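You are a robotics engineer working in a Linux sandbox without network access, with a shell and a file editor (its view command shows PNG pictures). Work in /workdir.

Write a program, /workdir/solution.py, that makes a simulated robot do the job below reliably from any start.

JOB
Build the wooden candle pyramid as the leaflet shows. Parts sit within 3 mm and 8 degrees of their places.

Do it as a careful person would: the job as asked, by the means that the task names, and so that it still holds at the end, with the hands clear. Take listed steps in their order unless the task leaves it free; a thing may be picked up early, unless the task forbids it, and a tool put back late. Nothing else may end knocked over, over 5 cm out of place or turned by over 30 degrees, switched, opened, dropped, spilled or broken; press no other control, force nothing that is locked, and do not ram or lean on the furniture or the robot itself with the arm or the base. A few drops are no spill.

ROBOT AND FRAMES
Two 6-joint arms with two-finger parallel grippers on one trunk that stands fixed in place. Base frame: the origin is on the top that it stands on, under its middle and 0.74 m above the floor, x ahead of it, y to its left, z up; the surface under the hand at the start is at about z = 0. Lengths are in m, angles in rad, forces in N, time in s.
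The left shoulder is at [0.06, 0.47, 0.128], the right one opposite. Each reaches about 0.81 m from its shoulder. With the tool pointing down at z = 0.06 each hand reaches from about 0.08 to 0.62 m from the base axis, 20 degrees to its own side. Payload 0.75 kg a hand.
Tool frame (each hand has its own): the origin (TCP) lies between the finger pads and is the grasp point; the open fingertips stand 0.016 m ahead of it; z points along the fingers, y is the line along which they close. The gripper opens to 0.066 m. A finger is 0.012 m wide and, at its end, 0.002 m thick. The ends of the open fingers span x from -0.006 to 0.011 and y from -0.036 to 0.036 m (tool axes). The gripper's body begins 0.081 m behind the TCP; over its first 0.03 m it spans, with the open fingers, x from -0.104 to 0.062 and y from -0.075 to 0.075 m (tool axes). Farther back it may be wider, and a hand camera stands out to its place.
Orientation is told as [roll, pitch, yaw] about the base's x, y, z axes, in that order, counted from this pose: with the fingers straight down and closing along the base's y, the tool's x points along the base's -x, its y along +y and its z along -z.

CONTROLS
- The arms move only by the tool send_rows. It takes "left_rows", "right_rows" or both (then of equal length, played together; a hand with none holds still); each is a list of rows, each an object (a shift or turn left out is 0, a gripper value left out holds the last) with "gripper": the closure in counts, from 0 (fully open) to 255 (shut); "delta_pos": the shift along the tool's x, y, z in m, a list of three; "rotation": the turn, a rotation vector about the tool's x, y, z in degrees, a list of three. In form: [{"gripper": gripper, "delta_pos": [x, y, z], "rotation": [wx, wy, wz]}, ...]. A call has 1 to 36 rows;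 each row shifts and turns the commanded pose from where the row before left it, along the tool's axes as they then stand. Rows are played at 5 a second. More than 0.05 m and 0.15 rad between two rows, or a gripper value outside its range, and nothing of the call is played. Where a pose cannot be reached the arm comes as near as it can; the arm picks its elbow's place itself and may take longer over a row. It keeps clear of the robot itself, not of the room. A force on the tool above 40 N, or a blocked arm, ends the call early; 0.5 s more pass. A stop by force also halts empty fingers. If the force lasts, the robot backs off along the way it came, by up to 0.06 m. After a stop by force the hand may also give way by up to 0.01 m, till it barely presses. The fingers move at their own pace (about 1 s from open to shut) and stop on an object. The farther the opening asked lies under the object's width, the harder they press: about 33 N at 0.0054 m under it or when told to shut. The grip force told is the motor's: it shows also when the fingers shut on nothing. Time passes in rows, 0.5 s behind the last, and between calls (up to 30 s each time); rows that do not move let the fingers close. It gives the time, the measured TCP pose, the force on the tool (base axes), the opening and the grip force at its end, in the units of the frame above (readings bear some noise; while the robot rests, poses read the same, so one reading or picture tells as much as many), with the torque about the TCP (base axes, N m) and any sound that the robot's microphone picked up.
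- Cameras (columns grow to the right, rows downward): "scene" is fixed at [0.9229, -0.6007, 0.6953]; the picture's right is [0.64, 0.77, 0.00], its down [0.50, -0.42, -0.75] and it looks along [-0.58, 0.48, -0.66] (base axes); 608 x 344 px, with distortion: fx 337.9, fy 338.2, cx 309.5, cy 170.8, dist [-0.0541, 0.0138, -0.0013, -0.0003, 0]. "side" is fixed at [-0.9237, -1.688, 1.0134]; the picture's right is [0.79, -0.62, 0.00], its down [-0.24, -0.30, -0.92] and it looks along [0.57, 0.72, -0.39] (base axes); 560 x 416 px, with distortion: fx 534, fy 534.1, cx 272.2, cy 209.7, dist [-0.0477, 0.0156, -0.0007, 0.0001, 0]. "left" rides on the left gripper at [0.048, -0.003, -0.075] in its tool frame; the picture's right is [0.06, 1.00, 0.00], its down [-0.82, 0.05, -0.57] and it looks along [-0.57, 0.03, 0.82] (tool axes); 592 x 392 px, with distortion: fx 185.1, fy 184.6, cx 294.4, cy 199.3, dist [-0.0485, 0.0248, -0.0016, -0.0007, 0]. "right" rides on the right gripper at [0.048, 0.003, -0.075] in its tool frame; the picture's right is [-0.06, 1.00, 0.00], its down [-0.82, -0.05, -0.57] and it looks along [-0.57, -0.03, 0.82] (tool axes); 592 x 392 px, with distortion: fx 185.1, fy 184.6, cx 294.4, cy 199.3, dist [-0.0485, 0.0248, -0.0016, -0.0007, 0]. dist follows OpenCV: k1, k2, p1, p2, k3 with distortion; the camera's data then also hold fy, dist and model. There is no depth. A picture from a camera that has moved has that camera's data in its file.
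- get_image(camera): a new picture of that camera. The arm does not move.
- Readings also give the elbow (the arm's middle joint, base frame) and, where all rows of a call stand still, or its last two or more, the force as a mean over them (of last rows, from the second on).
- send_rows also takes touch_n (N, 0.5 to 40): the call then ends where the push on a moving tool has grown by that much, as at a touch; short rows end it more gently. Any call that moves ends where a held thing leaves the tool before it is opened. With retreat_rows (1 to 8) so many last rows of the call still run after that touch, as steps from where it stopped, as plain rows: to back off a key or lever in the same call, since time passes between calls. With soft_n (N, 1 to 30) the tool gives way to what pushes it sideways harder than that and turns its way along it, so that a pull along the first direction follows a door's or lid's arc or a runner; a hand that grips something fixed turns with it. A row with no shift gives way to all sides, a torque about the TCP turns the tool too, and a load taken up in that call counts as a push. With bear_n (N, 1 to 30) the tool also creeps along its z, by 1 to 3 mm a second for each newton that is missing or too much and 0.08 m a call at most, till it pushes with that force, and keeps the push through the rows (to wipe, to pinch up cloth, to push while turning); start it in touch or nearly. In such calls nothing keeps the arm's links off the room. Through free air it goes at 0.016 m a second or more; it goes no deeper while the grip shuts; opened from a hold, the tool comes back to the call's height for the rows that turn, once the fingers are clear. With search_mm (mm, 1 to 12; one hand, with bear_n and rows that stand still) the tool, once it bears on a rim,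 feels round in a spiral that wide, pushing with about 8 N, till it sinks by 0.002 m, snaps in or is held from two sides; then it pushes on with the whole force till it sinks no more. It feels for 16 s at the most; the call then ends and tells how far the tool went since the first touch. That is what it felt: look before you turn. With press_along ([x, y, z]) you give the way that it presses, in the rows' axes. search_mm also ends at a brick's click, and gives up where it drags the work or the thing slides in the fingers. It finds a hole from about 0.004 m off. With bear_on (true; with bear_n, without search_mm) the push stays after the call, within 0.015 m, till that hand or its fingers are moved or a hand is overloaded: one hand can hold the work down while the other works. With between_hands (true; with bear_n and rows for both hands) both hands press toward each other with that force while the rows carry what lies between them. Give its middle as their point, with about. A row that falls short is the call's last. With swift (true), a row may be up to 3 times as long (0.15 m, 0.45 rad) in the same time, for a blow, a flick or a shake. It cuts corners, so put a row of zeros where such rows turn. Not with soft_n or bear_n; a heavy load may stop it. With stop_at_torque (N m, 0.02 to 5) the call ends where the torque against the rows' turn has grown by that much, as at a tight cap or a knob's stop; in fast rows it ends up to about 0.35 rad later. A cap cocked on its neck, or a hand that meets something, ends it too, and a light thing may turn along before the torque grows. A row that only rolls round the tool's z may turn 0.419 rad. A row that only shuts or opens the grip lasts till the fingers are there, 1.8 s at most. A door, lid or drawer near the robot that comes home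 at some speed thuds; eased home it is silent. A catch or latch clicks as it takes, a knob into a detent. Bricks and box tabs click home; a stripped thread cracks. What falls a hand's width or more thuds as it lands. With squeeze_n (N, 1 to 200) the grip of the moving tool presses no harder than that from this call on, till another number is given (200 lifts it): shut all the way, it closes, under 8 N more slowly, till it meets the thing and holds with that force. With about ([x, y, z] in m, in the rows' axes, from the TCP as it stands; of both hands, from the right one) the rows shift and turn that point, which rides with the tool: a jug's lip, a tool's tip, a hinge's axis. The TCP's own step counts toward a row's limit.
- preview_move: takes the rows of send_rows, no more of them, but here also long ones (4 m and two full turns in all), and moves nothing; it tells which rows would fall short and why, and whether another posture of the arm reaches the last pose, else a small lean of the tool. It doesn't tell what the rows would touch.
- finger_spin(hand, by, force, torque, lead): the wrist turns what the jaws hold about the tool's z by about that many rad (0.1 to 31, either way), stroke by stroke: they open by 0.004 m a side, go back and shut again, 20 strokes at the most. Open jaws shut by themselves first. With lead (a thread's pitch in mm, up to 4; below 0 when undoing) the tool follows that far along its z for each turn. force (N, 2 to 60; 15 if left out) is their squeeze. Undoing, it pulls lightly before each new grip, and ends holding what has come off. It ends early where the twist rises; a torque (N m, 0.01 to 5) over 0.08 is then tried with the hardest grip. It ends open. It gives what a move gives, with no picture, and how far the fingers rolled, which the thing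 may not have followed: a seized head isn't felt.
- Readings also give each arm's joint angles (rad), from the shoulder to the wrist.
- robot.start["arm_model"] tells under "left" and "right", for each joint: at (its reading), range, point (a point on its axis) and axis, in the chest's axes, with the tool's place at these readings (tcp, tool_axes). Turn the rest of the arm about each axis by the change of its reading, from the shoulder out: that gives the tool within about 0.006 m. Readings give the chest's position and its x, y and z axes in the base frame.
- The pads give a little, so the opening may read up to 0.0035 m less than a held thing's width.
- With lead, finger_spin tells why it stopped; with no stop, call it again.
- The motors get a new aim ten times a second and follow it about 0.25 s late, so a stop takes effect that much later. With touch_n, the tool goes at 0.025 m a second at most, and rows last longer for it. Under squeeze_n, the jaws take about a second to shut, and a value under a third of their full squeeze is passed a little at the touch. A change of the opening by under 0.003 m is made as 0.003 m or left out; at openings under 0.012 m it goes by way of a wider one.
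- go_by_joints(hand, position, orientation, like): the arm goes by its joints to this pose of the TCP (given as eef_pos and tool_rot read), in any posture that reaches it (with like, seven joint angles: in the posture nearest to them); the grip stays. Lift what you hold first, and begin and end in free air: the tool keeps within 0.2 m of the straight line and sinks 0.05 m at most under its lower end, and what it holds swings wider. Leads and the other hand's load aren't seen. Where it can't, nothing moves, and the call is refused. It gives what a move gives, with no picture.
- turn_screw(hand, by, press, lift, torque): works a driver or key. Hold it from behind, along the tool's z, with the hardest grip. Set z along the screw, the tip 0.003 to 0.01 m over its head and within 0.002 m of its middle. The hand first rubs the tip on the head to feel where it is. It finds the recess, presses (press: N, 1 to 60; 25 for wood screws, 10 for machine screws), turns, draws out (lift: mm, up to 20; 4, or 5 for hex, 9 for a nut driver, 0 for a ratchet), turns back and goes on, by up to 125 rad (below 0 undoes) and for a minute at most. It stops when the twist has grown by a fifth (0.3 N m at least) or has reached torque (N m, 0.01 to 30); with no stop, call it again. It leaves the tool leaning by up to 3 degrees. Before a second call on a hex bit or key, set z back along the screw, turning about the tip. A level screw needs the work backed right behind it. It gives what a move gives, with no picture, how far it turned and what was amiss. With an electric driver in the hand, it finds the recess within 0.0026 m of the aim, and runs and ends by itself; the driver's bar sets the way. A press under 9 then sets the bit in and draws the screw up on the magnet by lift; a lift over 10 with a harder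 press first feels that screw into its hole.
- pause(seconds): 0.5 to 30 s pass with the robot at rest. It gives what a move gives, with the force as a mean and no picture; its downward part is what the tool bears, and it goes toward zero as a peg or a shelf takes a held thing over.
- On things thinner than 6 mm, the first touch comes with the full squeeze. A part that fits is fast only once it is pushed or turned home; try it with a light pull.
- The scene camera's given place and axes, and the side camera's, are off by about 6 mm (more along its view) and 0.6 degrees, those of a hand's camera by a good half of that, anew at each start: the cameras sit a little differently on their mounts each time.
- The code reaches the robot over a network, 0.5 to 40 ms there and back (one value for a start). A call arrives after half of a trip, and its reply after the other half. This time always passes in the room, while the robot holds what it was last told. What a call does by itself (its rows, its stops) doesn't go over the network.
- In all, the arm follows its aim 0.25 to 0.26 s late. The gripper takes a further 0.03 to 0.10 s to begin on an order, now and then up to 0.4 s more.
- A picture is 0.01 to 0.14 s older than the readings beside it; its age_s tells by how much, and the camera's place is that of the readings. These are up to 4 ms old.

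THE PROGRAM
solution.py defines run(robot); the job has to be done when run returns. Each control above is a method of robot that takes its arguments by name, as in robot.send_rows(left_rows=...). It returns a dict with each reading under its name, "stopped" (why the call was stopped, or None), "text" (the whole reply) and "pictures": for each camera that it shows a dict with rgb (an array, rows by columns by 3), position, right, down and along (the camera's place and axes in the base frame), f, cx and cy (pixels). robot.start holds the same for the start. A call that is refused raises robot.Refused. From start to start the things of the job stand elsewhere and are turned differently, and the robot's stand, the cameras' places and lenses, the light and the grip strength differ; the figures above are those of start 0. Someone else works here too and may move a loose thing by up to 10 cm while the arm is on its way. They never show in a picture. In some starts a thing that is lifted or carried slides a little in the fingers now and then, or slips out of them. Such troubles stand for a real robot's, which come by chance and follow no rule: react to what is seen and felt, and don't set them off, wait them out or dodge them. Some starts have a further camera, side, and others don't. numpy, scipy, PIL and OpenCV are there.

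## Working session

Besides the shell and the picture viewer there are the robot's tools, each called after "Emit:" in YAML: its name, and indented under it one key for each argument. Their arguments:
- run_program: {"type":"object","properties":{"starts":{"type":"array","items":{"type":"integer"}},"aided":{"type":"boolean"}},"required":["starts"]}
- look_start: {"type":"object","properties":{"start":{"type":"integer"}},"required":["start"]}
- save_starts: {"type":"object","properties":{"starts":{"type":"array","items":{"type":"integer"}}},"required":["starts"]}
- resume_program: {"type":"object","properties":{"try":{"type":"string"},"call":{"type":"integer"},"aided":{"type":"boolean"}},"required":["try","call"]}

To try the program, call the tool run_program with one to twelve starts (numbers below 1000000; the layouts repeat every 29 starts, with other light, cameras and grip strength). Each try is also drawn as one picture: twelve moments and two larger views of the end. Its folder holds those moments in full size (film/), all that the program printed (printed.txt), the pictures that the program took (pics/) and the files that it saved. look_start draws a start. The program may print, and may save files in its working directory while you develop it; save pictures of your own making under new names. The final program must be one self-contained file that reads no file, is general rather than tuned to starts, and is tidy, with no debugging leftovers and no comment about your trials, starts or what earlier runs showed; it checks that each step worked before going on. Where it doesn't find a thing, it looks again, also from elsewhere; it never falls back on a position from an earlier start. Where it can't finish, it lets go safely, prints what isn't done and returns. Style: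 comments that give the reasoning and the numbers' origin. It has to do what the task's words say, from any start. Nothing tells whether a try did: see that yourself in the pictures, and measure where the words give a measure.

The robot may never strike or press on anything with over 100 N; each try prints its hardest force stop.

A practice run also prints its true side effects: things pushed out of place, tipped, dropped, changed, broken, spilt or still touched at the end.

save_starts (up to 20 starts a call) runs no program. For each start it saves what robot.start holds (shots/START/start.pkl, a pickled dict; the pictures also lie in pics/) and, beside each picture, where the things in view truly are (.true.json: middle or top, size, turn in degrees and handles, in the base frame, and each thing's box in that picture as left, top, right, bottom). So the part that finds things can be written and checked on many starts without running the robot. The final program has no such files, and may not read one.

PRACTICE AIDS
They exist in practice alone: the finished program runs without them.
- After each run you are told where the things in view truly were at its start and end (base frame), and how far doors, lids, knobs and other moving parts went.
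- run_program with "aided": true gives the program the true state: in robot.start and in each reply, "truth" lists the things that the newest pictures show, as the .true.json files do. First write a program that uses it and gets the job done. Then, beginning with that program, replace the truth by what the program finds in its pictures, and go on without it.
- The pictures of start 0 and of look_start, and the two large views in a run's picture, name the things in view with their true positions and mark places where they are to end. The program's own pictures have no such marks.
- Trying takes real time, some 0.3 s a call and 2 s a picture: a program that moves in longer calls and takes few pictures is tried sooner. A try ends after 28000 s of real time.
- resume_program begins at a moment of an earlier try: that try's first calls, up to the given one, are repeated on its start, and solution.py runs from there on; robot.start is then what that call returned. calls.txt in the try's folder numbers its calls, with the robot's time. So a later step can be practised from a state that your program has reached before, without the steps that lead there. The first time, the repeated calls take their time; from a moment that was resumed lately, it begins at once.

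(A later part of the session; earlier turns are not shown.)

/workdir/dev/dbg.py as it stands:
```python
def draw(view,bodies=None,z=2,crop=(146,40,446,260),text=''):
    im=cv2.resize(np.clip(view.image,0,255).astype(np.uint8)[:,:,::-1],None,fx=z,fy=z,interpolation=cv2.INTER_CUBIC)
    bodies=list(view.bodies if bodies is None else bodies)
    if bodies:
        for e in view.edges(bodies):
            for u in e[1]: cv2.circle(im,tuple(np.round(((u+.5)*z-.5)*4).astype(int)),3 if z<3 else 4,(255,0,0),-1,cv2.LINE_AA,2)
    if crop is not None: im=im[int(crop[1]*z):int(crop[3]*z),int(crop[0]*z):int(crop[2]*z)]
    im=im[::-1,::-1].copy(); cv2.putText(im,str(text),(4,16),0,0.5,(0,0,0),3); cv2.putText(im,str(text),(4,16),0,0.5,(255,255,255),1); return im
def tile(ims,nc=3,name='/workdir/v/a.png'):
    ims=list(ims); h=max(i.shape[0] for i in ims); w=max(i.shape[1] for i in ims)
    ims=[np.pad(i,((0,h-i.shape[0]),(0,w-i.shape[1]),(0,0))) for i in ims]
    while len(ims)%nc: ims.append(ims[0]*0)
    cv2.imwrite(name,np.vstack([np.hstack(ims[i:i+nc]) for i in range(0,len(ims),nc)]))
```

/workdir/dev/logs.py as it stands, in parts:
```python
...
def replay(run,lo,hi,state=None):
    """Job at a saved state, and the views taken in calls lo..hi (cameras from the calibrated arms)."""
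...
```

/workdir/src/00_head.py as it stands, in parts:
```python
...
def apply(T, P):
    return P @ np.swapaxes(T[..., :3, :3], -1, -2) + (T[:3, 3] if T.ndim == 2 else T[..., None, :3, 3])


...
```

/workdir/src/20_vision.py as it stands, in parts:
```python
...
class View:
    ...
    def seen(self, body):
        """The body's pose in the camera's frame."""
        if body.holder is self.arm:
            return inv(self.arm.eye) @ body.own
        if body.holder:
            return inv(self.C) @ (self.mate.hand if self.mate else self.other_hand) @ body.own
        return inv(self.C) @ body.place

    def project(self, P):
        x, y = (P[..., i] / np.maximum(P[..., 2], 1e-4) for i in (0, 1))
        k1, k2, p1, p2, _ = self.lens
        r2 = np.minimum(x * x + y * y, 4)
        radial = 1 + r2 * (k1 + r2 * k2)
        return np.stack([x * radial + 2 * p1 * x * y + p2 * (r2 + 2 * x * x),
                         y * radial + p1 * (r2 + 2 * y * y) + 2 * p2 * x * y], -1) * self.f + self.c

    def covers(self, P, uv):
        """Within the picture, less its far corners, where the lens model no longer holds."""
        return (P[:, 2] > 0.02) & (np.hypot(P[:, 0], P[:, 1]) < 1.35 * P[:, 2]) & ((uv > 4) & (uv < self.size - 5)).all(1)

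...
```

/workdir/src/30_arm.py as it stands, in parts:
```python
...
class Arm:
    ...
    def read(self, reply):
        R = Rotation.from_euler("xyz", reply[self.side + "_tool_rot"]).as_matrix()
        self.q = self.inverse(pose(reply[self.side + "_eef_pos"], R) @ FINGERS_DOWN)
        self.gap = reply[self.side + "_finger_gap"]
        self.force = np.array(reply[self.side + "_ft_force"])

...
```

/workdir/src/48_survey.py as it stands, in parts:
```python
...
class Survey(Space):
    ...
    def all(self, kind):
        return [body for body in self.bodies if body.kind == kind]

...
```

```bash
cd /workdir; cat src/60_put.py src/70_job.py
```

```text
# ---------------------------------------------------------------------------- putting a part in

class Insertion:
    """Brings a held part down into its seat, with the other arm's camera as a second eye."""

    def __init__(self, space, body, seat, goal):
        self.space, self.body, self.seat, self.goal = space, body, seat, goal
        self.arm, self.eyes = body.holder, [body.holder]
        # Heights are measured to 2 mm or so, and under its rim nothing but a hole's floor holds a part up.
        self.doubt = min(seat.mouths[-1] / 2, 3.5 * MM)

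    def above(self, height):
        """The hand's pose with the part this high over its place."""
        return self.seat.parent.place @ self.goal @ shift(z=height) @ inv(self.body.own)

    def offset(self):
        return change(self.seat.parent.place @ self.goal, self.body.place)

    def height(self):
        return self.offset()[2]

    def call_helper(self):
        helper = self.arm.other
        if helper.gap < 0.05:
            helper.grip(WIDEST)
        mouth = (self.seat.parent.place @ self.goal @ shift(z=self.seat.mouths[-1]))[:3, 3]
        reach = 100 * MM if self.body.kind in ("yoke", "turntable") else 35 * MM
        own = View(self.arm, self.arm.q, self.space.bodies)
        if any(self.space.go_and_see(helper, [self.body, self.seat.parent], mouth, reach, far, own) for far in ((0.11, 0.2), (0.2, 0.32))):
            self.eyes.append(helper)

    def sight(self, afresh=False):
        """Measure the part against its seat, and see that both are there."""
        body, parent = self.body, self.seat.parent
        views = [self.space.look(arm) for arm in self.eyes]
        views[-1].mate = views[0]
        for view in views:
            view.C = view.arm.local @ view.expected
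        before = body.own, parent.place
        # The parts that sit on the parent show its turn better than it does itself.
        riders = [b for b in self.space.bodies if b.parent is parent and b.seated and parent is not self.space.base]
        found = refit(views, {link: play(link) for link in parent.chain + riders + [body]}, body, afresh)
        note("sight", " ".join("%s %.2f/%d" % (b.kind[:3], s, n) for b, (s, n) in found.items() if b not in riders), "grip", change(before[0], body.own) * 1e3, "parent", change(before[1], parent.place) * 1e3, "offset", self.offset() * 1e3)
        for link in (parent, body):
            if found[link][0] < SEEN and found[link][1] > 20:
                raise Lost(link)
        for view in views:
            view.arm.local = view.C @ inv(view.expected)

    def wiggle(self, height, radius):
        """Two circles at this height, widening to the radius."""
        k = np.arange(1, 18)
        r = radius * np.minimum(k / 10, 1) * (k < 17)
        path = self.arm.joints(shift(r * np.cos(k * np.pi / 4), r * np.sin(k * np.pi / 4)) @ self.above(height))
        if np.isfinite(path).all():
            self.arm.follow(path)

    def lower(self, mouth, end, radius):
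        """Feel the part past a mouth and down to a height. The arm is its own spring, of about 3.5 N a mm: an aim
        2.5 mm under the touch presses lightly, and circling then finds a hole that was just missed."""
        stuck = 0
        while self.height() > end + 0.8 * MM and stuck < (1 if self.height() < end + self.doubt else 2):
            height = self.height()
            aim = min(height, mouth) - 2.5 * MM if height > mouth - MM else max(height - 5 * MM, end - 1.5 * MM)
            self.arm.glide(self.above(aim), 1.7 * MM, 12 * MM)
            note("down", aim * 1e3, self.offset() * 1e3, self.arm.force)
            if self.height() > max(aim + 1.8 * MM, end + 0.8 * MM):
                self.wiggle(self.height() - 2.2 * MM, radius + stuck * 0.9 * MM)
                note("wiggled", self.offset() * 1e3, self.arm.force)
            stuck = stuck + 1 if self.height() > min(height, mouth) - MM else 0

    def enter(self, mouth, end):
        """Try afresh from above the mouth until the part is down. The arm scatters by about 0.7 mm with each
        move, which is more than most holes allow, so a try may fail by chance."""
        for attempt in range(4):
            self.arm.settle(self.above(mouth + 3 * MM), 0.7 * MM, 3 * MM)
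            self.sight(attempt > 0)
            for again in (False, True):
                self.lower(mouth, end, (1.4 + 0.3 * attempt) * MM)
                self.sight()
                if self.height() < end + (self.doubt if again else 1.5 * MM):
                    return
                if self.height() > mouth - 2 * MM:
                    break
            self.arm.glide(self.above(mouth + 7 * MM), 3 * MM)
            self.arm.sync()
        raise Trouble(f"the {self.body.kind} won't go in")

    def withdraw(self):
        if self.body.holder:
            self.arm.glide(shift(z=np.clip(self.seat.depth + 20 * MM - self.height(), 0, 0.07)) @ self.arm.hand(), 4 * MM)

    def run(self):
        arm, body, mouths = self.arm, self.body, self.seat.mouths
        arm.sync()
        self.space.check_grip(arm)
        arm.glide(self.above(mouths[0] + 11 * MM), 5 * MM)
        self.call_helper()
        self.sight(True)
        for mouth, end in zip(mouths, [*(mouths[1:] + 5 * MM), 0]):
            self.enter(mouth, end)
        arm.glide(arm.hand())  # takes the spring out of the arm, or it would jump as it lets go
        body.attach(parent=self.seat.parent)
        self.space.release(arm, arm.width + LET_GO)
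        self.sight(True)
        # The task allows 3 mm and 8 degrees; the rest is left to the measure's own error.
        miss = self.offset()
        note("SEATED", body, miss * 1e3)
        if np.hypot(*miss[:2]) > 2.7 * MM or abs(miss[2]) > self.doubt or np.linalg.norm(miss[3:6 if body.kind in KEYED else 5]) > 6.5 * DEG:
            raise Trouble(f"the {body.kind} sits badly")
        body.own, body.seated = self.goal @ turn(2, miss[5]), True
        if body.kind == "hub":  # it can turn on the spindle
            body.attach(parent=self.space.base)


KEYED = ("yoke", "vane", "star")  # the parts whose turn about the vertical matters


class Fitter(Hands):
    def insert(self, body, seat):
        """Put a held part into the seat. False if it is not held so that it can get there."""
        arm = body.holder
        arm.local = np.eye(4)
        cost = self.seat_costs(arm, body, seat, body.own[None], arm.width)[0]
        if np.isinf(cost).all() or arm.width < 3 * MM:  # by its blade, a vane can't be guided
            return False
        self.rest(arm.other)
        self.audit([self.look(arm.other)], 0.6, [self.base])
        for k in np.argsort(cost)[:min(5, np.isfinite(cost).sum())]:
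            insertion = Insertion(self, body, seat, seat.poses[k])
            if self.travel(arm, arm.joints(insertion.above(seat.depth + 20 * MM))):
                note("insert", body, arm.side, cost[k], arm.q)
                arm.failures.append(insertion.above(0))
                try:
                    insertion.run()
                except Trouble:
                    insertion.withdraw()
                    raise
                return True
        return False


# ---------------------------------------------------------------------------- the job

FIGURES = ["bell", "tree", "snowman"]  # counter-clockwise from above, as the leaflet has them
STEPS = [["turntable"], FIGURES, ["pillar"], ["candle"], ["yoke"], ["hub"], ["vane"], ["star"]]  # the leaflet's order
EASY = 2.2  # a vane's slot that costs more lies at the edge of the arm's reach; it is better turned nearer


def bearing(T, point):
    """The direction of a point about the z axis of the pose T."""
    return np.arctan2(*apply(inv(T), point)[..., 1::-1].T)


class Job(Fitter):
    def seats(self, kind):
        """The free seats for parts of a kind. Heights and depths (mm) are those of the parts' solids."""
        base, (turntable,), (hub,) = self.base, self.all("turntable"), self.all("hub")

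        def free(T):
            return all(np.linalg.norm(T[:3, 3] - body.own[:3, 3]) > 8 * MM for body in self.all(kind) if body.seated)

        if kind == "turntable":  # with a ring toward the figures' arm, so that it gets at all three
            toward = bearing(base.place, self.nearest(self.all("bell")[0]).shoulder)
            return [Seat(base, shift(z=18.1 * MM) @ turn(2, toward + np.add.outer([0, 120, 240], [-8, 0, 8]) * DEG), 7.5)]
        if kind in FIGURES:
            return [Seat(turntable, shift(*RINGS[FIGURES.index(kind)] * MM, 16.2 * MM) @ BEARINGS, 5.8)]
        if kind == "pillar":
            return [Seat(base, T @ BEARINGS, 12.8) for T in filter(free, shift(*SOCKETS.T * MM, 18.2 * MM))]
        if kind == "candle":
            return [Seat(base, T @ BEARINGS, 11) for T in filter(free, shift(*CUPS.T * MM, 19 * MM))]
        if kind == "yoke":  # first over the spindle, then over the pillars' pegs
            return [Seat(base, shift(z=124.2 * MM) @ turn(2, np.arange(3) * 120 * DEG), 43.9, 16)]
        if kind == "hub":
            return [Seat(turntable, shift(z=134 * MM) @ BEARINGS, 16)]
        if kind == "vane":
            return [Seat(hub, list(filter(free, BEARINGS[::4] @ shift(21 * MM, 0, 38 * MM))), 18)]
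        return [Seat(hub, shift(z=38.1 * MM) @ BEARINGS[::4], 10)]

    def nearest(self, body):
        return min(self.arms, key=lambda arm: np.linalg.norm(arm.shoulder - body.place[:3, 3]))

    def loose(self):
        """The parts of the leaflet's first step that isn't done."""
        steps = ([body for body in self.bodies if body.kind in kinds and not body.seated] for kinds in STEPS)
        return next(filter(None, steps), [])

    def face(self, body, seat):
        """Turn a seat on the turntable or in the hub toward the arm that will fill it. False if that is no help."""
        if body.kind not in FIGURES + ["vane"]:
            return False
        arm = body.holder or self.nearest(body)
        if body.kind == "vane" and not (body.holder and arm.width > 5 * MM):
            arm = arm.other
        angles = bearing(seat.parent.place, arm.shoulder) - bearing(np.eye(4), seat.poses[:, :3, 3])
        angle = min((angles + np.pi) % (2 * np.pi) - np.pi, key=abs)
        return abs(angle) > 35 * DEG and any(self.turn_wheel(seat.parent, np.clip(angle, -most * DEG, most * DEG)) for most in (75, 50, 30))

    def take_next(self, loose):
        """Pick one of the loose parts. Returns it with its seat, or None if the way had to be prepared first."""
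        # Far seats first, since the hand reaches over the near ones; parts that lie on others first, too.
        pairs = [(body, seat) for body in loose for seat in self.seats(body.kind)]
        pairs.sort(key=lambda pair: (-round(np.linalg.norm(self.nearest(pair[0]).shoulder - (pair[1].parent.place @ pair[1].poses[0])[:3, 3]), 3)
                                     * (pair[0].kind != "vane"), -round(apply(pair[0].place, pair[0].shape.middle)[2], 2)))
        for limit in (EASY, np.inf) if loose[0].kind == "vane" else (np.inf,):
            for body, seat in pairs:
                way = self.choose(body, seat, limit)
                if way:
                    self.pick(body, *way)
                    return body, [seat]
            if self.face(*pairs[0]):
                return None
        for body in loose:  # no grasp is known to lead to a seat, so the part may have to be laid down anew
            way = self.any_grasp(body)
            if way:
                self.pick(body, *way)
                return body, self.seats(body.kind)
        raise Lost(loose[0])

    def step(self):
        """Bring one more part into its place, or else get nearer to that."""
        loose = self.loose()
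        for arm in self.arms:
            if arm.held and (arm.held not in loose or len(arm.failures) > 2):
                self.put_down(arm)
        held = [(body, self.seats(body.kind)) for body in loose if body.holder]
        body, seats = held[0] if held else self.take_next(loose) or (None, [])
        if any(self.insert(body, seat) for seat in seats):
            return
        for seat in seats:
            if self.hand_over(body, seat):
                self.insert(body, seat)
                return
        if seats and not self.face(body, seats[0]):
            self.put_down(body.holder)

    def seek(self, body):
        """Find a thing again that was moved or has fallen; what it stands in may have gone with it."""
        root = body.chain[-1]
        centre = apply(body.place, body.shape.middle) * [1, 1, 0.5 * bool(body.parent)]
        top = max(b.shape.radius * 2 if b is root else apply(b.place, b.shape.corners)[:, 2].max() for b in self.bodies if root in b.chain)
        top = min(top, 0.16 if root is not self.base else 0.25)
        for arm in self.arms:
            self.clear(arm, body)
        arms = sorted((arm for arm in self.arms if not arm.held), key=lambda arm: np.linalg.norm(arm.shoulder - centre))
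        self.unseen = [drum(centre, 200, top)]
        try:
            views = self.around(arms[0], centre, 6, (0.22 + top / 2, 0.32 + top / 2))
            gone = next((link for link in body.chain[::-1] if not self.confirm(views, link)), None)
            body.excused = gone is None
            if gone and not self.dropped_in(gone, views):
                self.relocate(gone, views, arms, centre)
        finally:
            self.unseen = []

    def clear(self, arm, lost):
        """Take an arm to its rest, whatever the lost body's last pose."""
        self.bodies.remove(lost)
        try:
            self.rest(arm)
        finally:
            self.bodies.append(lost)

    def dropped_in(self, body, views):
        """Whether a part that fell has landed in a seat of its own."""
        if body.seated or body not in self.loose():
            return False
        before = body.own, body.parent
        for seat in self.seats(body.kind):
            for T in seat.poses if body.kind in KEYED else seat.poses[:1]:
                body.own, body.parent, body.seated = T, seat.parent, True
                if self.confirm(views, body):
                    return True
        (body.own, body.parent), body.seated = before, False
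        return False

    def relocate(self, body, views, arms, centre):
        """Search round the body's last place first, with more and more pictures, then all over the table."""
        body.attach()
        body.seated = False
        known = [b for b in self.bodies if body not in b.chain]
        region = centre[[0, 0, 1, 1]] + [-0.24, 0.24, -0.24, 0.24]
        for attempt in range(4):
            if attempt == 1:
                self.rest(arms[-1].other)
                views += self.around(arms[-1], centre, 6)
            elif attempt:
                views, region = views + self.sweeps(RANDOM.uniform(-12, 12)), TABLE
            for view in views:
                view.bodies = known
            for found in Finder(views, region, known).find(body.kind, fallen=True):
                note("found", body, attempt, found.place[:3, 3], found.place[2, :3])
                period = PERIOD.get(body.kind, 360) * DEG
                turns = np.round((heading(body.own) - heading(found.own)) / period) * (len(known) < len(self.bodies) - 1)
                body.own = found.own @ turn(2, turns * period)
                return
        raise Trouble(f"the {body.kind} is not to be found")

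    def inspect(self):
        """Look the pyramid over from both sides."""
        for arm in self.arms:
            self.rest(arm.other)
            views = self.around(arm, self.base.place[:3, 3] + [0, 0, 0.12], 3, (0.24, 0.34), (15, 60))
            self.audit(views, 0.5, [body for body in self.bodies if body.seated])

    def build(self):
        """Work through the leaflet. Each part gets up to ten goes, whatever comes between."""
        lost, goes, most = None, 0, 0
        while goes < 10:
            done = sum(body.seated for body in self.bodies)
            if done > most:
                most, goes = done, 0
                for arm in self.arms:
                    arm.failures.clear()
                checkpoint(self, done)
            goes += 1
            try:
                if lost:
                    self.seek(lost)
                    lost = None
                if not self.loose():
                    return self.inspect()
                self.step()
            except Trouble as trouble:
                note("TROUBLE", trouble)
                if isinstance(trouble, Lost) and not trouble.body.holder:
                    lost = trouble.body
        raise Trouble("ten goes brought no progress")

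    def finish(self):
        """Let go of everything and take the hands clear."""
        for task in (self.put_down, self.rest):
            for arm in self.arms:
                if arm.held or task == self.rest:
                    try:
                        task(arm)
                    except Trouble as trouble:
                        print(f"Could not clear the {arm.side} hand: {trouble}.")


def run(robot):
    job = Job(robot)
    try:
        job.survey()
        job.build()
        print("The pyramid is built.")
    except Trouble as trouble:
        missing = [body.kind for body in job.bodies if any(body.kind in kinds for kinds in STEPS) and not body.seated]
        print(f"Stopped: {trouble}. Not in place: {', '.join(missing) or 'all parts' * (not job.base)}.")
    finally:
        job.finish()
```

```bash
cd /workdir; cat dev/dry.py; echo ------; cat dev/rec.py; echo ------; cat cfg mk rep show pic; echo -----; cat dev/logs.py; ls dev; cat /tmp/ed.py
```

```text
exec(open('/workdir/dev/logs.py').read()); exec(open('/workdir/dev/simrobot.py').read())
EV=[]
def note(*a):
    if a[0] in('pick','meet','turn','TROUBLE','insert'): EV.append(a)
def checkpoint(*a): pass
for cls,name in((Hands,'track'),(Hands,'check_grip'),(Insertion,'sight'),(Survey,'audit')): setattr(cls,name,lambda *a,**k:None)
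def _seek(s,b): EV.append(('TROUBLE','SEEK '+b.kind))
Job.seek=_seek
Job.inspect=lambda s:None
Space.look=lambda s,arm:View(arm,arm.q,s.bodies)
Arm.order=lambda s,q,way:q+0
_take=Hands.take
def take(s,arm,body,G,width,aloft=False):
    s.robot.width[arm.side]=width-0.001; return _take(s,arm,body,G,width,aloft)
Hands.take=take
_send=Sim.send_rows
def send(s,**kw):
    r=_send(s,**kw)
    for sd in s.gap:
        if s.gap[sd]==0: s.gap[sd]=s.width[sd]
    return s.rep()
Sim.send_rows=send
_pd=Hands.put_down
def pd(s,a): EV.append(('down',)); return _pd(s,a)
Hands.put_down=pd
def real(run,call=None):
    fs=sorted(glob.glob(f'/workdir/runs/{run}/state_*.pkl'),key=lambda f:int(f.split('_')[-1][:-4]))
    st=pickle.load(open(fs[0] if call is None else f'/workdir/runs/{run}/state_{call}.pkl','rb'))
    r=Sim(int(run.split('start')[1])%29); r.width={}; S=Job(r); set_state(S,st)
    for a in S.arms: r.T[a.side]=a.tool(a.q); a.aim=a.q; r.gap[a.side]=a.gap
    return S
def world(n):
    if not n.isdigit(): return real(*n.split(':'))
    n=int(n)
    r=Sim(n); r.width={}; S=Job(r); T=r.start['truth']; B=truth_bodies(T); S.bodies[:]=B; S.base=S.all('base')[0]
    bx,by=S.base.own[:2,3]; B=S.bodies
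    V=[t for t in T if t['name']=='wooden vane']
    B.append(Body('leaflet',shift(max(bx+0.15,0.44),0.08,0)))
    def spot(r,lo,hi):
        while 1:
            p=RANDOM.uniform(lo,hi)
            if all(np.hypot(*(apply(b.place,b.shape.middle)[:2]-p))>b.shape.radius*0.9+r for b in B if b.kind!='leaflet') and min(np.hypot(*(p-a.shoulder[:2])) for a in S.arms)>0.16 and np.hypot(*p)>.17: return p
    for t in V: B.append(Body('vane',Zp(*t['centre'][:2],0,t['yaw'])@rests('vane')[RANDOM.integers(2)]))
    while len(S.all('vane'))<6: B.append(Body('vane',Zp(*spot(.055,(0,-.5),(.5,-.1)),0,RANDOM.uniform(0,360))@rests('vane')[RANDOM.integers(2)]))
    h=Body('holder',shift(*spot(.035,(.1,.12),(.45,.45)),0)); B+=[h,Body('star',shift(z=.0043)@turn(2,RANDOM.uniform(0,6)),h)]
    return S
if __name__=='__main__' and len(sys.argv)>1:
  for n in sys.argv[1:]:
    S=world(n); EV.clear(); t=time.time(); res='ok'
    try:
        for a in S.arms: S.rest(a)
        S.build(); S.finish()
    except Trouble as e: res='FAIL '+str(e)
    s=''
    for e in EV:
        s+={'pick':lambda:' %s:%s'%(e[1].kind[:3],e[2][0])+('D' if e[5]>60 else ''),'meet':lambda:'>','turn':lambda:' TURN%d%s'%(e[2],e[3][0]),'TROUBLE':lambda:' [%s]'%e[1],'insert':lambda:'%.1f'%e[3],'down':lambda:'v'}[e[0]]()
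    print(n,res,'%ds'%(time.time()-t),'rows',S.robot.rows,s,flush=True)
------


# ---- dev overlay: recorder, notes, state
import pickle, time, traceback, sys
np.set_printoptions(precision=2, suppress=True, linewidth=220)
NOTES = []; REC = [None]
def fmt(x):
    if isinstance(x, (float, np.floating)): return '%.3g' % x
    if isinstance(x, np.ndarray): return '[' + ' '.join(('%.3f' if np.abs(x).max() < 0.75 and x.size == 3 else '%.1f') % v for v in x.ravel().astype(float)) + ']'
    if isinstance(x, Body): return x.kind
    return str(x)
def note(*a):
    if a[0] == 'TROUBLE' and REC[0] and REC[0].S:
        pickle.dump(get_state(REC[0].S), open('trouble_%d.pkl' % REC[0].n, 'wb'))
    with open('notes.txt', 'a') as f: f.write('%3d %4.0f ' % (REC[0].n if REC[0] else 0, time.process_time()) + ' '.join(map(fmt, a)) + '\n')
class Rec:
    def __init__(s, robot, n=0):
        s.r = robot; s.start = robot.start; s.Refused = robot.Refused; s.log = []; s.n = n; s.truth = robot.start.get('truth'); s.t0 = time.time(); REC[0] = s; s.S = None; s.tp = s.tm = 0
    def __getattr__(s, name):
        def call(**kw):
            s.n += 1; t = time.time()
            if t - s.t0 > LIMIT[1]: note('TIMEOUT'); raise Done()
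            rep = getattr(s.r, name)(**kw)
            if name == 'get_image': s.tp += time.time() - t
            else: s.tm += time.time() - t; s.last = rep
            if rep.get('truth'): s.truth = rep['truth']
            if rep.get('stopped'): note('STOPPED', rep['stopped'])
            elif name != 'get_image' and ('out of reach' in rep['text'] or 'would meet' in rep['text']): note('SHORT', [l for l in rep['text'].split('\n') if 'reach' in l])
            if 'thud' in rep.get('text', '') or 'click' in rep.get('text', ''): note('SOUND', rep['text'][-200:])
            s.log.append(dict(n=s.n, name=name, kw=kw, rep={k: ({c: {a: b for a, b in p.items() if a != 'rgb'} for c, p in v.items()} if k == 'pictures' else v) for k, v in rep.items()}))
            return rep
        return call
    def save(s, **extra):
        pickle.dump(dict(start=s.start, log=s.log, **extra), open('log.pkl', 'wb'))
def get_state(S):
    B = S.bodies
    return dict(n=REC[0].n if REC[0] else 0, start={k: v for k, v in S.robot.start.items()},
        bodies=[(b.kind, b.own, B.index(b.parent) if b.parent else None, S.arms.index(b.holder) if b.holder else None, {k: v for k, v in vars(b).items() if k not in ('kind', 'own', 'parent', 'holder', 'shape')}) for b in B],
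        arms=[{k: v for k, v in vars(a).items() if k not in ('robot', 'held', 'other')} for a in S.arms],
        extra={k: v for k, v in vars(S).items() if k not in ('robot', 'arms', 'bodies', 'base', 'unseen')})
def set_state(S, st):
    S.bodies[:] = [Body(k, T) for k, T, *_ in st['bodies']]
    for a, d in zip(S.arms, st['arms']): vars(a).update(d); a.held = None
    for b, (k, T, p, h, d) in zip(S.bodies, st['bodies']):
        vars(b).update(d)
        if p is not None: b.parent = S.bodies[p]
        if h is not None: b.holder = S.arms[h]; S.arms[h].held = b
    S.base = S.all('base')[0]; vars(S).update(st.get('extra', {}))
def checkpoint(S, name):
    st = get_state(S); pickle.dump(st, open('state_%d.pkl' % st['n'], 'wb')); note('CHECKPOINT', name)
    if name >= LIMIT[0]: raise Done()
class Done(BaseException): pass
LIMIT = [99, 3300]
------
#!/bin/bash
# cfg try call steps [overlay]
cd /workdir; echo "{\"try\": \"$1\", \"call\": $2, \"steps\": $3}" > dev/cfg.json; ./mk dev/dbg.py dev/rec.py dev/hooks.py ${4:-dev/x8.py}; python3 -c "import solution"
#!/bin/bash
cd /workdir; cat src/*.py "$@" > solution.py
#!/usr/bin/env python3
import sys,glob,re
for d in sorted(glob.glob(f'/workdir/runs/{sys.argv[1]}_*')):
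    out=[];last=0
    for l in open(d+'/notes.txt'):
        w=l.split()
        if len(w)<3 or not w[0].isdigit(): continue
        n,k=int(w[0]),w[2]
        if k=='pick': out.append(' '+w[3][:3]+w[4][0].upper()); 
        elif k=='meet': out.append('>')
        elif k=='CHECKPOINT':
            if w[3]!='0' and n-last>70 and last: out.append('(%d)'%(n-last))
            if w[3]=='0': out.append('S%d'%n)
            last=n
        elif k=='turn': out.append(' @%d:TURN%s%s'%(n,w[4],w[5][0]))
        elif k=='down!': out.append('v')
        elif k=='TROUBLE': out.append(' [%d %s]'%(n,' '.join(w[3:]).replace('the ','').replace('is not where it was','LOST')))
        elif k in('STOPPED','SHORT','SOUND'): out.append(' {%d %s %s}'%(n,k,' '.join(w[3:])[-45:] if k!='STOPPED' else ' '.join(w[3:])[:60]))
        elif k=='found': out.append(' <found %s>'%' '.join(w[3:8]))
        elif k in('BUILT','CRASH','TIMEOUT'): out.append(' '+k)
    s=''.join(out); s=re.sub(r'( (tur|tre|sno|bel|pil|can|yok|hub|van|sta)[LR]>?){3,}(?= )',lambda m:' ..%d..%s'%(m.group(0).count(' '),m.group(1)),s)
    print(d.split('_')[-1],s[:int(sys.argv[2]) if len(sys.argv)>2 else 900])
#!/bin/bash
# show RUN [regex]
cut -c1-4,9- /workdir/runs/$1/notes.txt | grep -E "${2:-.}" | cut -c1-${3:-170}
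#!/usr/bin/env python3
# pic scale run:call[:k] ...   -> the k-th fit picture of that call
import sys,glob,cv2,numpy as np
sc=float(sys.argv[1]); ims=[]
for a in sys.argv[2:]:
    run,call,*k=a.split(':'); d=glob.glob(f'/workdir/runs/{run.replace("_","_start")}')[0]
    fs=sorted(glob.glob(f'{d}/fits/{int(call):03d}_*.jpg'),key=lambda f:int(f.split('_')[-1][:-4])); im=cv2.imread(fs[int(k[0]) if k else -1])
    ims+=[cv2.resize(im[:,j:j+440],None,fx=sc,fy=sc,interpolation=cv2.INTER_AREA) for j in range(0,im.shape[1],440)]
nc=min(len(ims),int(3.6/sc))
while len(ims)%nc: ims.append(ims[0]*0)
cv2.imwrite('/workdir/v/a.png',np.vstack([np.hstack(ims[i:i+nc]) for i in range(0,len(ims),nc)]))
-----
exec(open('/workdir/dev/load.py').read())
sys.path.insert(0,'/workdir')
def Zp(x,y,z,deg): return shift(x,y,z)@turn(2,deg*DEG)
def truth_bodies(T):
    B=[]; pil=[t for t in T if 'pillar' in t['name']]; can=[t for t in T if 'candle' in t['name']]
    for t in T:
        n=t['name'].split()[-1]; x,y,z=t['centre']; a=t['yaw']
        if n=='base': B.append(Body(n,Zp(x,y,0,a+90)))
        elif n=='turntable': B.append(Body(n,Zp(x,y,0,a-90)))
        elif n=='yoke': B.append(Body(n,Zp(x,y,0,a+90)@shift(-0.0157)))
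        elif n=='hub': B.append(Body(n,Zp(x,y,0,a)))
        elif n in('pillar','candle'): B.append(Body(n,Zp(x,y,0.008,0)))
        elif n!='vane': B.append(Body(n,Zp(x,y,0,0)))
    if len(pil+can)==6:
        c=np.mean([t['centre'] for t in pil+can],0); B.append(Body('rack',Zp(c[0],c[1],0,pil[0]['yaw']+90)))
    return B
def load_run(run):
    L=pickle.load(open(f'/workdir/runs/{run}/log.pkl','rb')); S=Space(Fake(L['start'])); V=[]
    for arm in S.arms: find_fingers(View(arm,arm.q,[],L['start']['pictures'][arm.side]))
    files=iter(sorted((f for f in glob.glob(f'/workdir/runs/{run}/pics/*.png') if '/000_' not in f),key=lambda f:int(f.split('/')[-1].split('_')[0])))
    for e in L['log']:
        if e['name']=='get_image':
            (c,p),=e['rep']['pictures'].items(); p=dict(p,rgb=cv2.imread(next(files))[:,:,::-1])
            arm=S.arms[c=='right']; v=View(arm,arm.q,S.bodies,p); v.tag=L.get('tags',{}).get(e['n']); v.n=e['n']; V.append(v)
        else:
            for arm in S.arms: arm.read(e['rep'])
    return S,V,L
def get_truth(s):
    import lay,os; d=os.getcwd(); os.chdir('/workdir'); T=lay.truth(s); os.chdir(d); return T
def calibrated(s,run='011'):
    S,V,L=load_run(f'{run}_start{s}'); err,eyes,Tb,T0=pickle.load(open(f'/workdir/dev/cal{s}.pkl','rb'))
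    for a,e,y in zip(S.arms,err,eyes): a.eye=y; a.calibrate(e)
    B=truth_bodies(get_truth(s)); D=Tb@inv(T0)
    for b in B: b.own=D@b.own
    for v in V: v.C=v.expected=v.arm.camera(v.q)
    return S,V,B,D
def states(run,kind='state'): return {int(f.split('_')[-1][:-4]):f for f in sorted(glob.glob(f'/workdir/runs/{run}/{kind}_*.pkl'),key=lambda f:int(f.split('_')[-1][:-4]))}
def replay(run,lo,hi,state=None):
    """Job at a saved state, and the views taken in calls lo..hi (cameras from the calibrated arms)."""
    L=pickle.load(open(f'/workdir/runs/{run}/log.pkl','rb')); all_={**states(run),**states(run,'trouble')}
    st=pickle.load(open(all_[state if state else min(states(run))],'rb')); S=Job(Fake(st['start'])); set_state(S,st); V=[]
    keep=[(a.q,a.gap,a.local) for a in S.arms]
    for a in S.arms: a.local=np.eye(4)
    files=iter(sorted((f for f in glob.glob(f'/workdir/runs/{run}/pics/*.png') if '/000_' not in f),key=lambda f:int(f.split('/')[-1].split('_')[0])))
    for e in L['log']:
        if e['name']=='get_image':
            f=next(files)
            if lo<=e['n']<=hi:
                (c,p),=e['rep']['pictures'].items(); arm=S.arms[c=='right']; v=View(arm,arm.q,S.bodies,dict(p,rgb=cv2.imread(f)[:,:,::-1])); v.n=e['n']; V.append(v)
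        else:
            for arm in S.arms: arm.read(e['rep'])
    for a,k in zip(S.arms,keep): a.q,a.gap,a.local=k
    return S,V
C17.pkl
C17b.pkl
C17c.pkl
D17.pkl
I17.pkl
an.py
ba.py
cal1.pkl
cal12.pkl
cal2.pkl
cal3.pkl
cal4.pkl
cal5.pkl
cal6.pkl
cal7.pkl
cfg.json
dbg.py
dry.py
geo0.py
geom.py
hooks.py
kin.py
load.py
logs.py
m1.py
m2.py
m3.py
m4.py
m5.py
m6.py
m7.py
m8.py
par.json
pmodels.py
rec.py
scene17.py
simrobot.py
x0.py
x1.py
x10.py
x2.py
x3.py
x4.py
x5.py
x6.py
x7.py
x8.py
x9.py
xlib.py
def sub(p,a,b,n=1):
    p='/workdir/'+p; s=open(p).read(); assert s.count(a)>=1,(p,a); open(p,'w').write(s.replace(a,b) if n==0 else s.replace(a,b,n))
def between(p,a,b,new):
    p='/workdir/'+p; s=open(p).read(); i=s.index(a); j=s.index(b,i) if b else len(s); open(p,'w').write(s[:i]+new+s[j:])
def app(p,t): open('/workdir/'+p,'a').write(t)
```

```bash
cd /workdir; ./rep 029 1200; cat dev/hooks.py dev/x8.py
```

```text
start58 S80 ..11.. yokR [489 right hand is held up] yokR [492 yoke LOST] <found yoke 0 [0.214 -0.168 0.002]> yokR(82) ..8.. staL BUILT
start59 S81 ..17.. vanR> @853:TURN-75l vanR @887:TURN75l [890 vane LOST] @904:TURN75l @924:TURN42.1l @945:TURN-75l @963:TURN-48.5r vanR @998:TURN75l @1017:TURN47.3l CRASH
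start60 S122 ..16.. vanR vanR>(80) vanR> @929:TURN-75l [933 yoke LOST] @946:TURN-75l @963:TURN-37.5l vanR @996:TURN75l @1015:TURN40.8l [1017 vane LOST] @1031:TURN40.6l [1033 hub LOST] @1047:TURN40.8l vanL [1081 vane LOST] <found vane 0 [0.229 -0.171 0.005]> vanR> CRASH
start61 S81 ..17.. vanR> @849:TURN75l vanR @882:TURN-51.9l vanR>(122) @971:TURN61.8l vanR @1007:TURN75l @1024:TURN38.9l vanR>(133) staL BUILT
start62 S203 turL [205 star LOST] <found star 1 [0.282 0.227 0.003]> ..4.. treL [351 candle LOST] ..3.. pilL [521 pillar won't go in](100) ..10.. vanR> [1013 hub LOST](94) vanR> @1113:TURN62.3r vanR>(79) staL BUILT
start63 S80 ..6.. pilL [343 pillar sits badly] ..5.. pilR pilR(206) ..11.. vanR> @998:TURN-75r vanR>(72) staL BUILT
start64 S81 turL [83 turntable LOST] <found turntable 0 [0.120 0.290 -0.001]> ..19.. staR [938 there is no place to put star down] [939 there is no place to put star down] BUILT
start66 S81 ..17.. vanR> @839:TURN-75l vanR>(79) vanR @934:TURN75l [941 vane LOST] @956:TURN75l [973 vane LOST] vanL>(138) staL BUILT
start67 S80 ..5.. pilL [268 pillar sits badly] pilL [314 pillar sits badly] pilR(131) pilL pilL [448 pillar sits badly] pilL(85) ..12.. staL BUILT
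start69 S82 ..16.. vanR> @807:TURN75l vanR>(80) @887:TURN-75l @906:TURN-75r [910 vane LOST] @923:TURN-75l vanR @958:TURN75l @985:TURN-75l [989 yoke LOST] @1003:TURN-75r vanR>(192) staL BUILT


# ---- dev overlay: pictures of every fit, resume
import json
_fit = fit
def fit(views, free, *a, **k):
    r = _fit(views, free, *a, **k)
    if DRAW[0] and not any(b.kind == 'tips' for b in free):
        b = list(free)[-1] if any(x.holder for x in free) or sys._getframe(1).f_code.co_name == 'sight' else list(free)[0]; ims = []
        for v in views[:3]:
            P = apply(v.seen(b), b.shape.skin); uv = v.project(P); uv = uv[v.covers(P, uv)]
            if not len(uv): uv = np.array([v.c])
            h = np.clip(np.ptp(uv, axis=0).max() / 2 + 25, 55, 190); u = np.clip((uv.min(0) + uv.max(0)) / 2, h, v.size - h)
            ims.append(cv2.resize(draw(v, list(free), 220 / h, (u[0] - h, u[1] - h, u[0] + h, u[1] + h), '%d %s %s %.2f' % (REC[0].n, sys._getframe(1).f_code.co_name, v.arm.side[0], r[b][0])), (440, 440)))
        os.makedirs('fits', exist_ok=True); DRAW[1] += 1; cv2.imwrite('fits/%03d_%d.jpg' % (REC[0].n, DRAW[1]), np.hstack(ims))
    return r
DRAW = [False, 0]
def begin(robot):
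    cfg = json.load(open('/workdir/dev/cfg.json'))
    if robot.start['clock'] > 1:
        st = pickle.load(open('/workdir/runs/%s/state_%d.pkl' % (cfg['try'], cfg['call']), 'rb')); now = robot.start
        robot = Rec(robot, st['n']); robot.start = st['start']; S = Job(robot); set_state(S, st); checkpoint(S, -1)
    else:
        robot = Rec(robot); S = Job(robot); S.survey(); checkpoint(S, 0)
    DRAW[0] = True; robot.S = S
    return robot, S, cfg
def finish(robot):
    print('real', round(time.time() - robot.t0), 'pics', round(robot.tp), 'moves', round(robot.tm), 'cpu', round(time.process_time()), 'calls', robot.n, 'MB', __import__('resource').getrusage(0).ru_maxrss // 1024)
    robot.save()

def run(robot):
    try:
        robot, S, cfg = begin(robot)
        LIMIT[0] = sum(b.seated for b in S.bodies) + cfg['steps']
        if cfg.get('lost'):
            b = S.all(cfg['lost'])[0]; S.seek(b)
        S.build(); note('BUILT'); S.finish()
    except Done: pass
    except Exception:
        note('CRASH', traceback.format_exc()[-900:]); print(traceback.format_exc()[-60:])
    finish(REC[0])
```

```bash
cd /workdir; ./show 029_start62 "" 230 | awk '($1>=80 && $1<=222) || ($1>=349 && $1<=368) || ($1>=1005 && $1<=1030)' | grep -v -E "down|wiggled" | cut -c1-200 | head -90
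```

```text
 81  find leaflet 1.89 [0.485 0.084 0.002]
 81  find rack 1.37 [0.391 0.326 -0.000]
 81  rows 0 35.1
 81  find rail 1.63 [0.363 -0.247 0.000]
 81  find holder 1.35 [0.281 0.225 0.001]
 81  find turntable 1.6 [0.170 0.253 0.000]
 81  find yoke 1.75 [0.207 -0.201 0.000]
 81  find hub 1.47 [0.525 -0.457 0.000]
 81  find tree 1.18 [0.191 0.384 -0.000]
 81  find bell 1.53 [0.403 0.017 -0.000]
 81  find vane 1.88 [0.192 -0.431 0.006]
 81  find vane 1.86 [0.246 -0.347 0.005]
 81  find vane 1.83 [0.442 -0.198 0.005]
 81  find vane 1.55 [0.467 -0.372 0.004]
 81  find vane 1.78 [0.376 -0.076 0.005]
 81  find vane 0.654 [-0.019 -0.060 -0.018]
 81  find vane 0.68 [0.039 0.032 0.031]
 81  find vane 0.565 [0.061 0.013 0.003]
 81  find vane 0.702 [0.209 -0.445 0.005]
 81  find vane 0.73 [0.029 0.046 -0.002]
 81  find vane 0.326 [-0.055 0.395 0.029]
 81  find vane 1.1 [0.387 -0.246 0.017]
 81  find vane 0.853 [0.357 -0.388 0.014]
 81  find vane 0.343 [-0.063 -0.393 0.027]
 81  find vane 0.981 [0.199 -0.420 0.023]
 81  find vane 1.04 [0.399 -0.308 0.002]
 81  find vane 0.912 [0.389 -0.269 0.018]
 81  find vane 1.02 [0.265 -0.347 0.006]
 81  find snowman 1.4 [0.193 0.439 0.000]
123  find vane 0.537 [-0.099 0.127 0.015]
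123  find vane 0.438 [-0.132 -0.345 0.013]
123  find vane 0.811 [0.043 0.021 0.034]
123  find vane 0.575 [-0.093 -0.130 0.032]
123  find vane 1.62 [0.372 -0.294 0.008]
123  find vane 0.313 [-0.137 0.366 0.020]
123  find vane 1.03 [0.383 -0.186 0.021]
123  find vane 0.475 [0.368 0.657 0.014]
161  find vane 0.838 [0.034 0.034 0.013]
161  find vane 1.11 [0.387 -0.245 0.009]
161  find vane 1.38 [0.386 -0.187 0.012]
161  find vane 1.19 [0.383 -0.298 -0.007]
161  find vane 0.703 [0.047 0.003 0.010]
161  find vane 0.712 [0.023 0.048 0.008]
161  find vane 1.14 [0.396 -0.179 0.021]
161  find vane 0.295 [0.087 0.659 0.005]
203  find vane 0.589 [0.035 0.027 0.014]
203  find vane 0.662 [0.038 -0.023 0.010]
203  find vane 0.652 [0.041 -0.017 0.039]
203  find vane 0.422 [-0.139 -0.370 0.013]
203  find vane 1.71 [0.309 -0.249 0.016]
203  CHECKPOINT 0
203  pick turntable left 20 [-0.0 -0.0 135.8] 8.1
205  track turntable 1 0.589 238 [-0.1 -0.3 0.2 2.6 2.9 -0.9]
205  audit sta 0.20/32 tur 0.59/236 tre 0.42/23
205  TROUBLE the star is not where it was
218  confirm holder 0.51 141
218  confirm star 0.255 158
218  find star 0.858 [0.283 0.224 0.002]
218  find star 0.614 [0.282 0.224 0.001]
218  find star 0.841 [0.283 0.225 0.001]
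218  find star 0.737 [0.282 0.225 0.001]
351  track tree 1 0.529 46.3 [1.4 -0.9 2.0 -19.0 12.2 -0.2]
351  audit rac 0.37/118 can 0.14/39 can 0.09/47 can 0.11/46 tre 0.55/46
351  TROUBLE the candle is not where it was
364  confirm rack 0.54 901
364  confirm candle 0.564 95.5
364  pick tree left 40 [-0.0 -0.0 17.2] 23.6
366  track tree 1 0.311 29.3 [-0.7 0.6 -3.2 -0.5 -25.0 -0.3]
366  audit rac 0.53/65 pil 0.51/13 tre 0.31/29
```

```bash
cd /workdir; cat dev/dbg.py | head -60; cat dev/load.py; ./show 029_start62 "star|rail" 200 | head -30; ./show 029_start60 "find (vane|tree|snow|bell)" 100 | awk '$4>0.95' 
```

```text
def draw(view,bodies=None,z=2,crop=(146,40,446,260),text=''):
    im=cv2.resize(np.clip(view.image,0,255).astype(np.uint8)[:,:,::-1],None,fx=z,fy=z,interpolation=cv2.INTER_CUBIC)
    bodies=list(view.bodies if bodies is None else bodies)
    if bodies:
        for e in view.edges(bodies):
            for u in e[1]: cv2.circle(im,tuple(np.round(((u+.5)*z-.5)*4).astype(int)),3 if z<3 else 4,(255,0,0),-1,cv2.LINE_AA,2)
    if crop is not None: im=im[int(crop[1]*z):int(crop[3]*z),int(crop[0]*z):int(crop[2]*z)]
    im=im[::-1,::-1].copy(); cv2.putText(im,str(text),(4,16),0,0.5,(0,0,0),3); cv2.putText(im,str(text),(4,16),0,0.5,(255,255,255),1); return im
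def tile(ims,nc=3,name='/workdir/v/a.png'):
    ims=list(ims); h=max(i.shape[0] for i in ims); w=max(i.shape[1] for i in ims)
    ims=[np.pad(i,((0,h-i.shape[0]),(0,w-i.shape[1]),(0,0))) for i in ims]
    while len(ims)%nc: ims.append(ims[0]*0)
    cv2.imwrite(name,np.vstack([np.hstack(ims[i:i+nc]) for i in range(0,len(ims),nc)]))
import glob,pickle,time,sys
for _f in sorted(glob.glob('/workdir/src/*.py')): exec(compile(open(_f).read(),_f,'exec'))
exec(open('/workdir/dev/dbg.py').read())
np.set_printoptions(precision=2,suppress=True,linewidth=200)
class Fake:
    def __init__(s,start): s.start=start
def shot(s): return Fake(pickle.load(open(f'/workdir/shots/{s}/start.pkl','rb')))
exec(open("/workdir/dev/rec.py").read())
 81  find rail 1.63 [0.363 -0.247 0.000]
205  TROUBLE the star is not where it was
218  confirm star 0.255 158
218  find star 0.858 [0.283 0.224 0.002]
218  find star 0.614 [0.282 0.224 0.001]
218  find star 0.841 [0.283 0.225 0.001]
218  find star 0.737 [0.282 0.225 0.001]
231  find star 1.01 [0.282 0.226 0.003]
231  find star 1.3 [0.282 0.227 0.003]
231  found star 1 [0.282 0.227 0.003] [0.0 -0.0 1.0]
11921 pick star left 20 [-0.0 -0.0 30.8] 6.6
11963 track star 1 0.36 69 [-1.5 0.2 1.5 -6.9 -1.4 -0.4]
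12003 track star 2 0.41 107 [-0.4 -1.0 1.1 5.6 -1.2 -0.1]
12083 grip star 0.489 51.3 [0.1 0.1 -0.1 1.0 7.0 -5.1]
12104 insert star left 0.652 [-1.3 0.1 1.4 -0.0 1.3 0.0]
12124 grip star 0.454 50.2 [-0.4 0.1 1.0 0.9 -34.3 -2.2]
12316 SEATED star [-0.6 -0.3 -0.5 3.3 5.3 -9.6]
 80  find tree 1.45 [0.517 0.509 -0.001]
 80  find bell 1.52 [0.207 0.354 0.000]
 80  find vane 1.77 [0.265 -0.375 0.005]
 80  find vane 1.78 [0.061 -0.160 0.005]
 80  find vane 1.53 [0.516 -0.328 0.006]
 80  find vane 1.71 [0.407 -0.076 0.026]
 80  find vane 1.76 [0.407 -0.126 0.026]
 80  find vane 1.26 [0.619 -0.125 0.002]
 80  find vane 1.22 [0.266 -0.380 0.005]
 80  find vane 1.04 [0.744 0.516 0.007]
 80  find snowman 1.46 [0.275 0.411 0.001]
122  find vane 1.42 [0.620 -0.125 0.004]
10965 find vane 1.62 [0.229 -0.171 0.005]
```

```bash
cd /workdir; cat > /tmp/t1.py <<'E'
exec(open('/workdir/dev/logs.py').read())
S,V=replay('029_start62',0,203)
print(len(V),[v.n for v in V][::6])
star=S.all('star')[0]; rail=S.all('rail')[0]; vn=S.all('vane')[-1]
def best(b,V,n):
    w=[]
    for v in V:
        P=apply(v.seen(b),b.shape.middle[None]); uv=v.project(P); w.append(v.covers(P,uv)[0]*(uv[0,1]<300)/np.linalg.norm(P))
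    return [V[k] for k in np.argsort(w)[::-1][:n]]
ims=[]
def crop(v,b,h,bs):
    u=np.clip(v.project(apply(v.seen(b),b.shape.middle[None]))[0],h,v.size-h)
    return cv2.resize(draw(v,bs,200/h,(u[0]-h,u[1]-h,u[0]+h,u[1]+h),v.n),(400,400))
for v in best(star,[v for v in V if v.n<82],4): ims.append(crop(v,star,40,[star,star.parent]))
for lo,hi in((0,82),(82,123),(123,161),(161,204)):
    for v in best(vn,[v for v in V if lo<v.n<=hi],1): ims.append(crop(v,vn,70,S.all('vane')))
tile(ims,4)
E
python3 /tmp/t1.py
```

```text
94 [6, 18, 31, 43, 56, 70, 83, 95, 108, 120, 133, 146, 158, 171, 184, 196]
```

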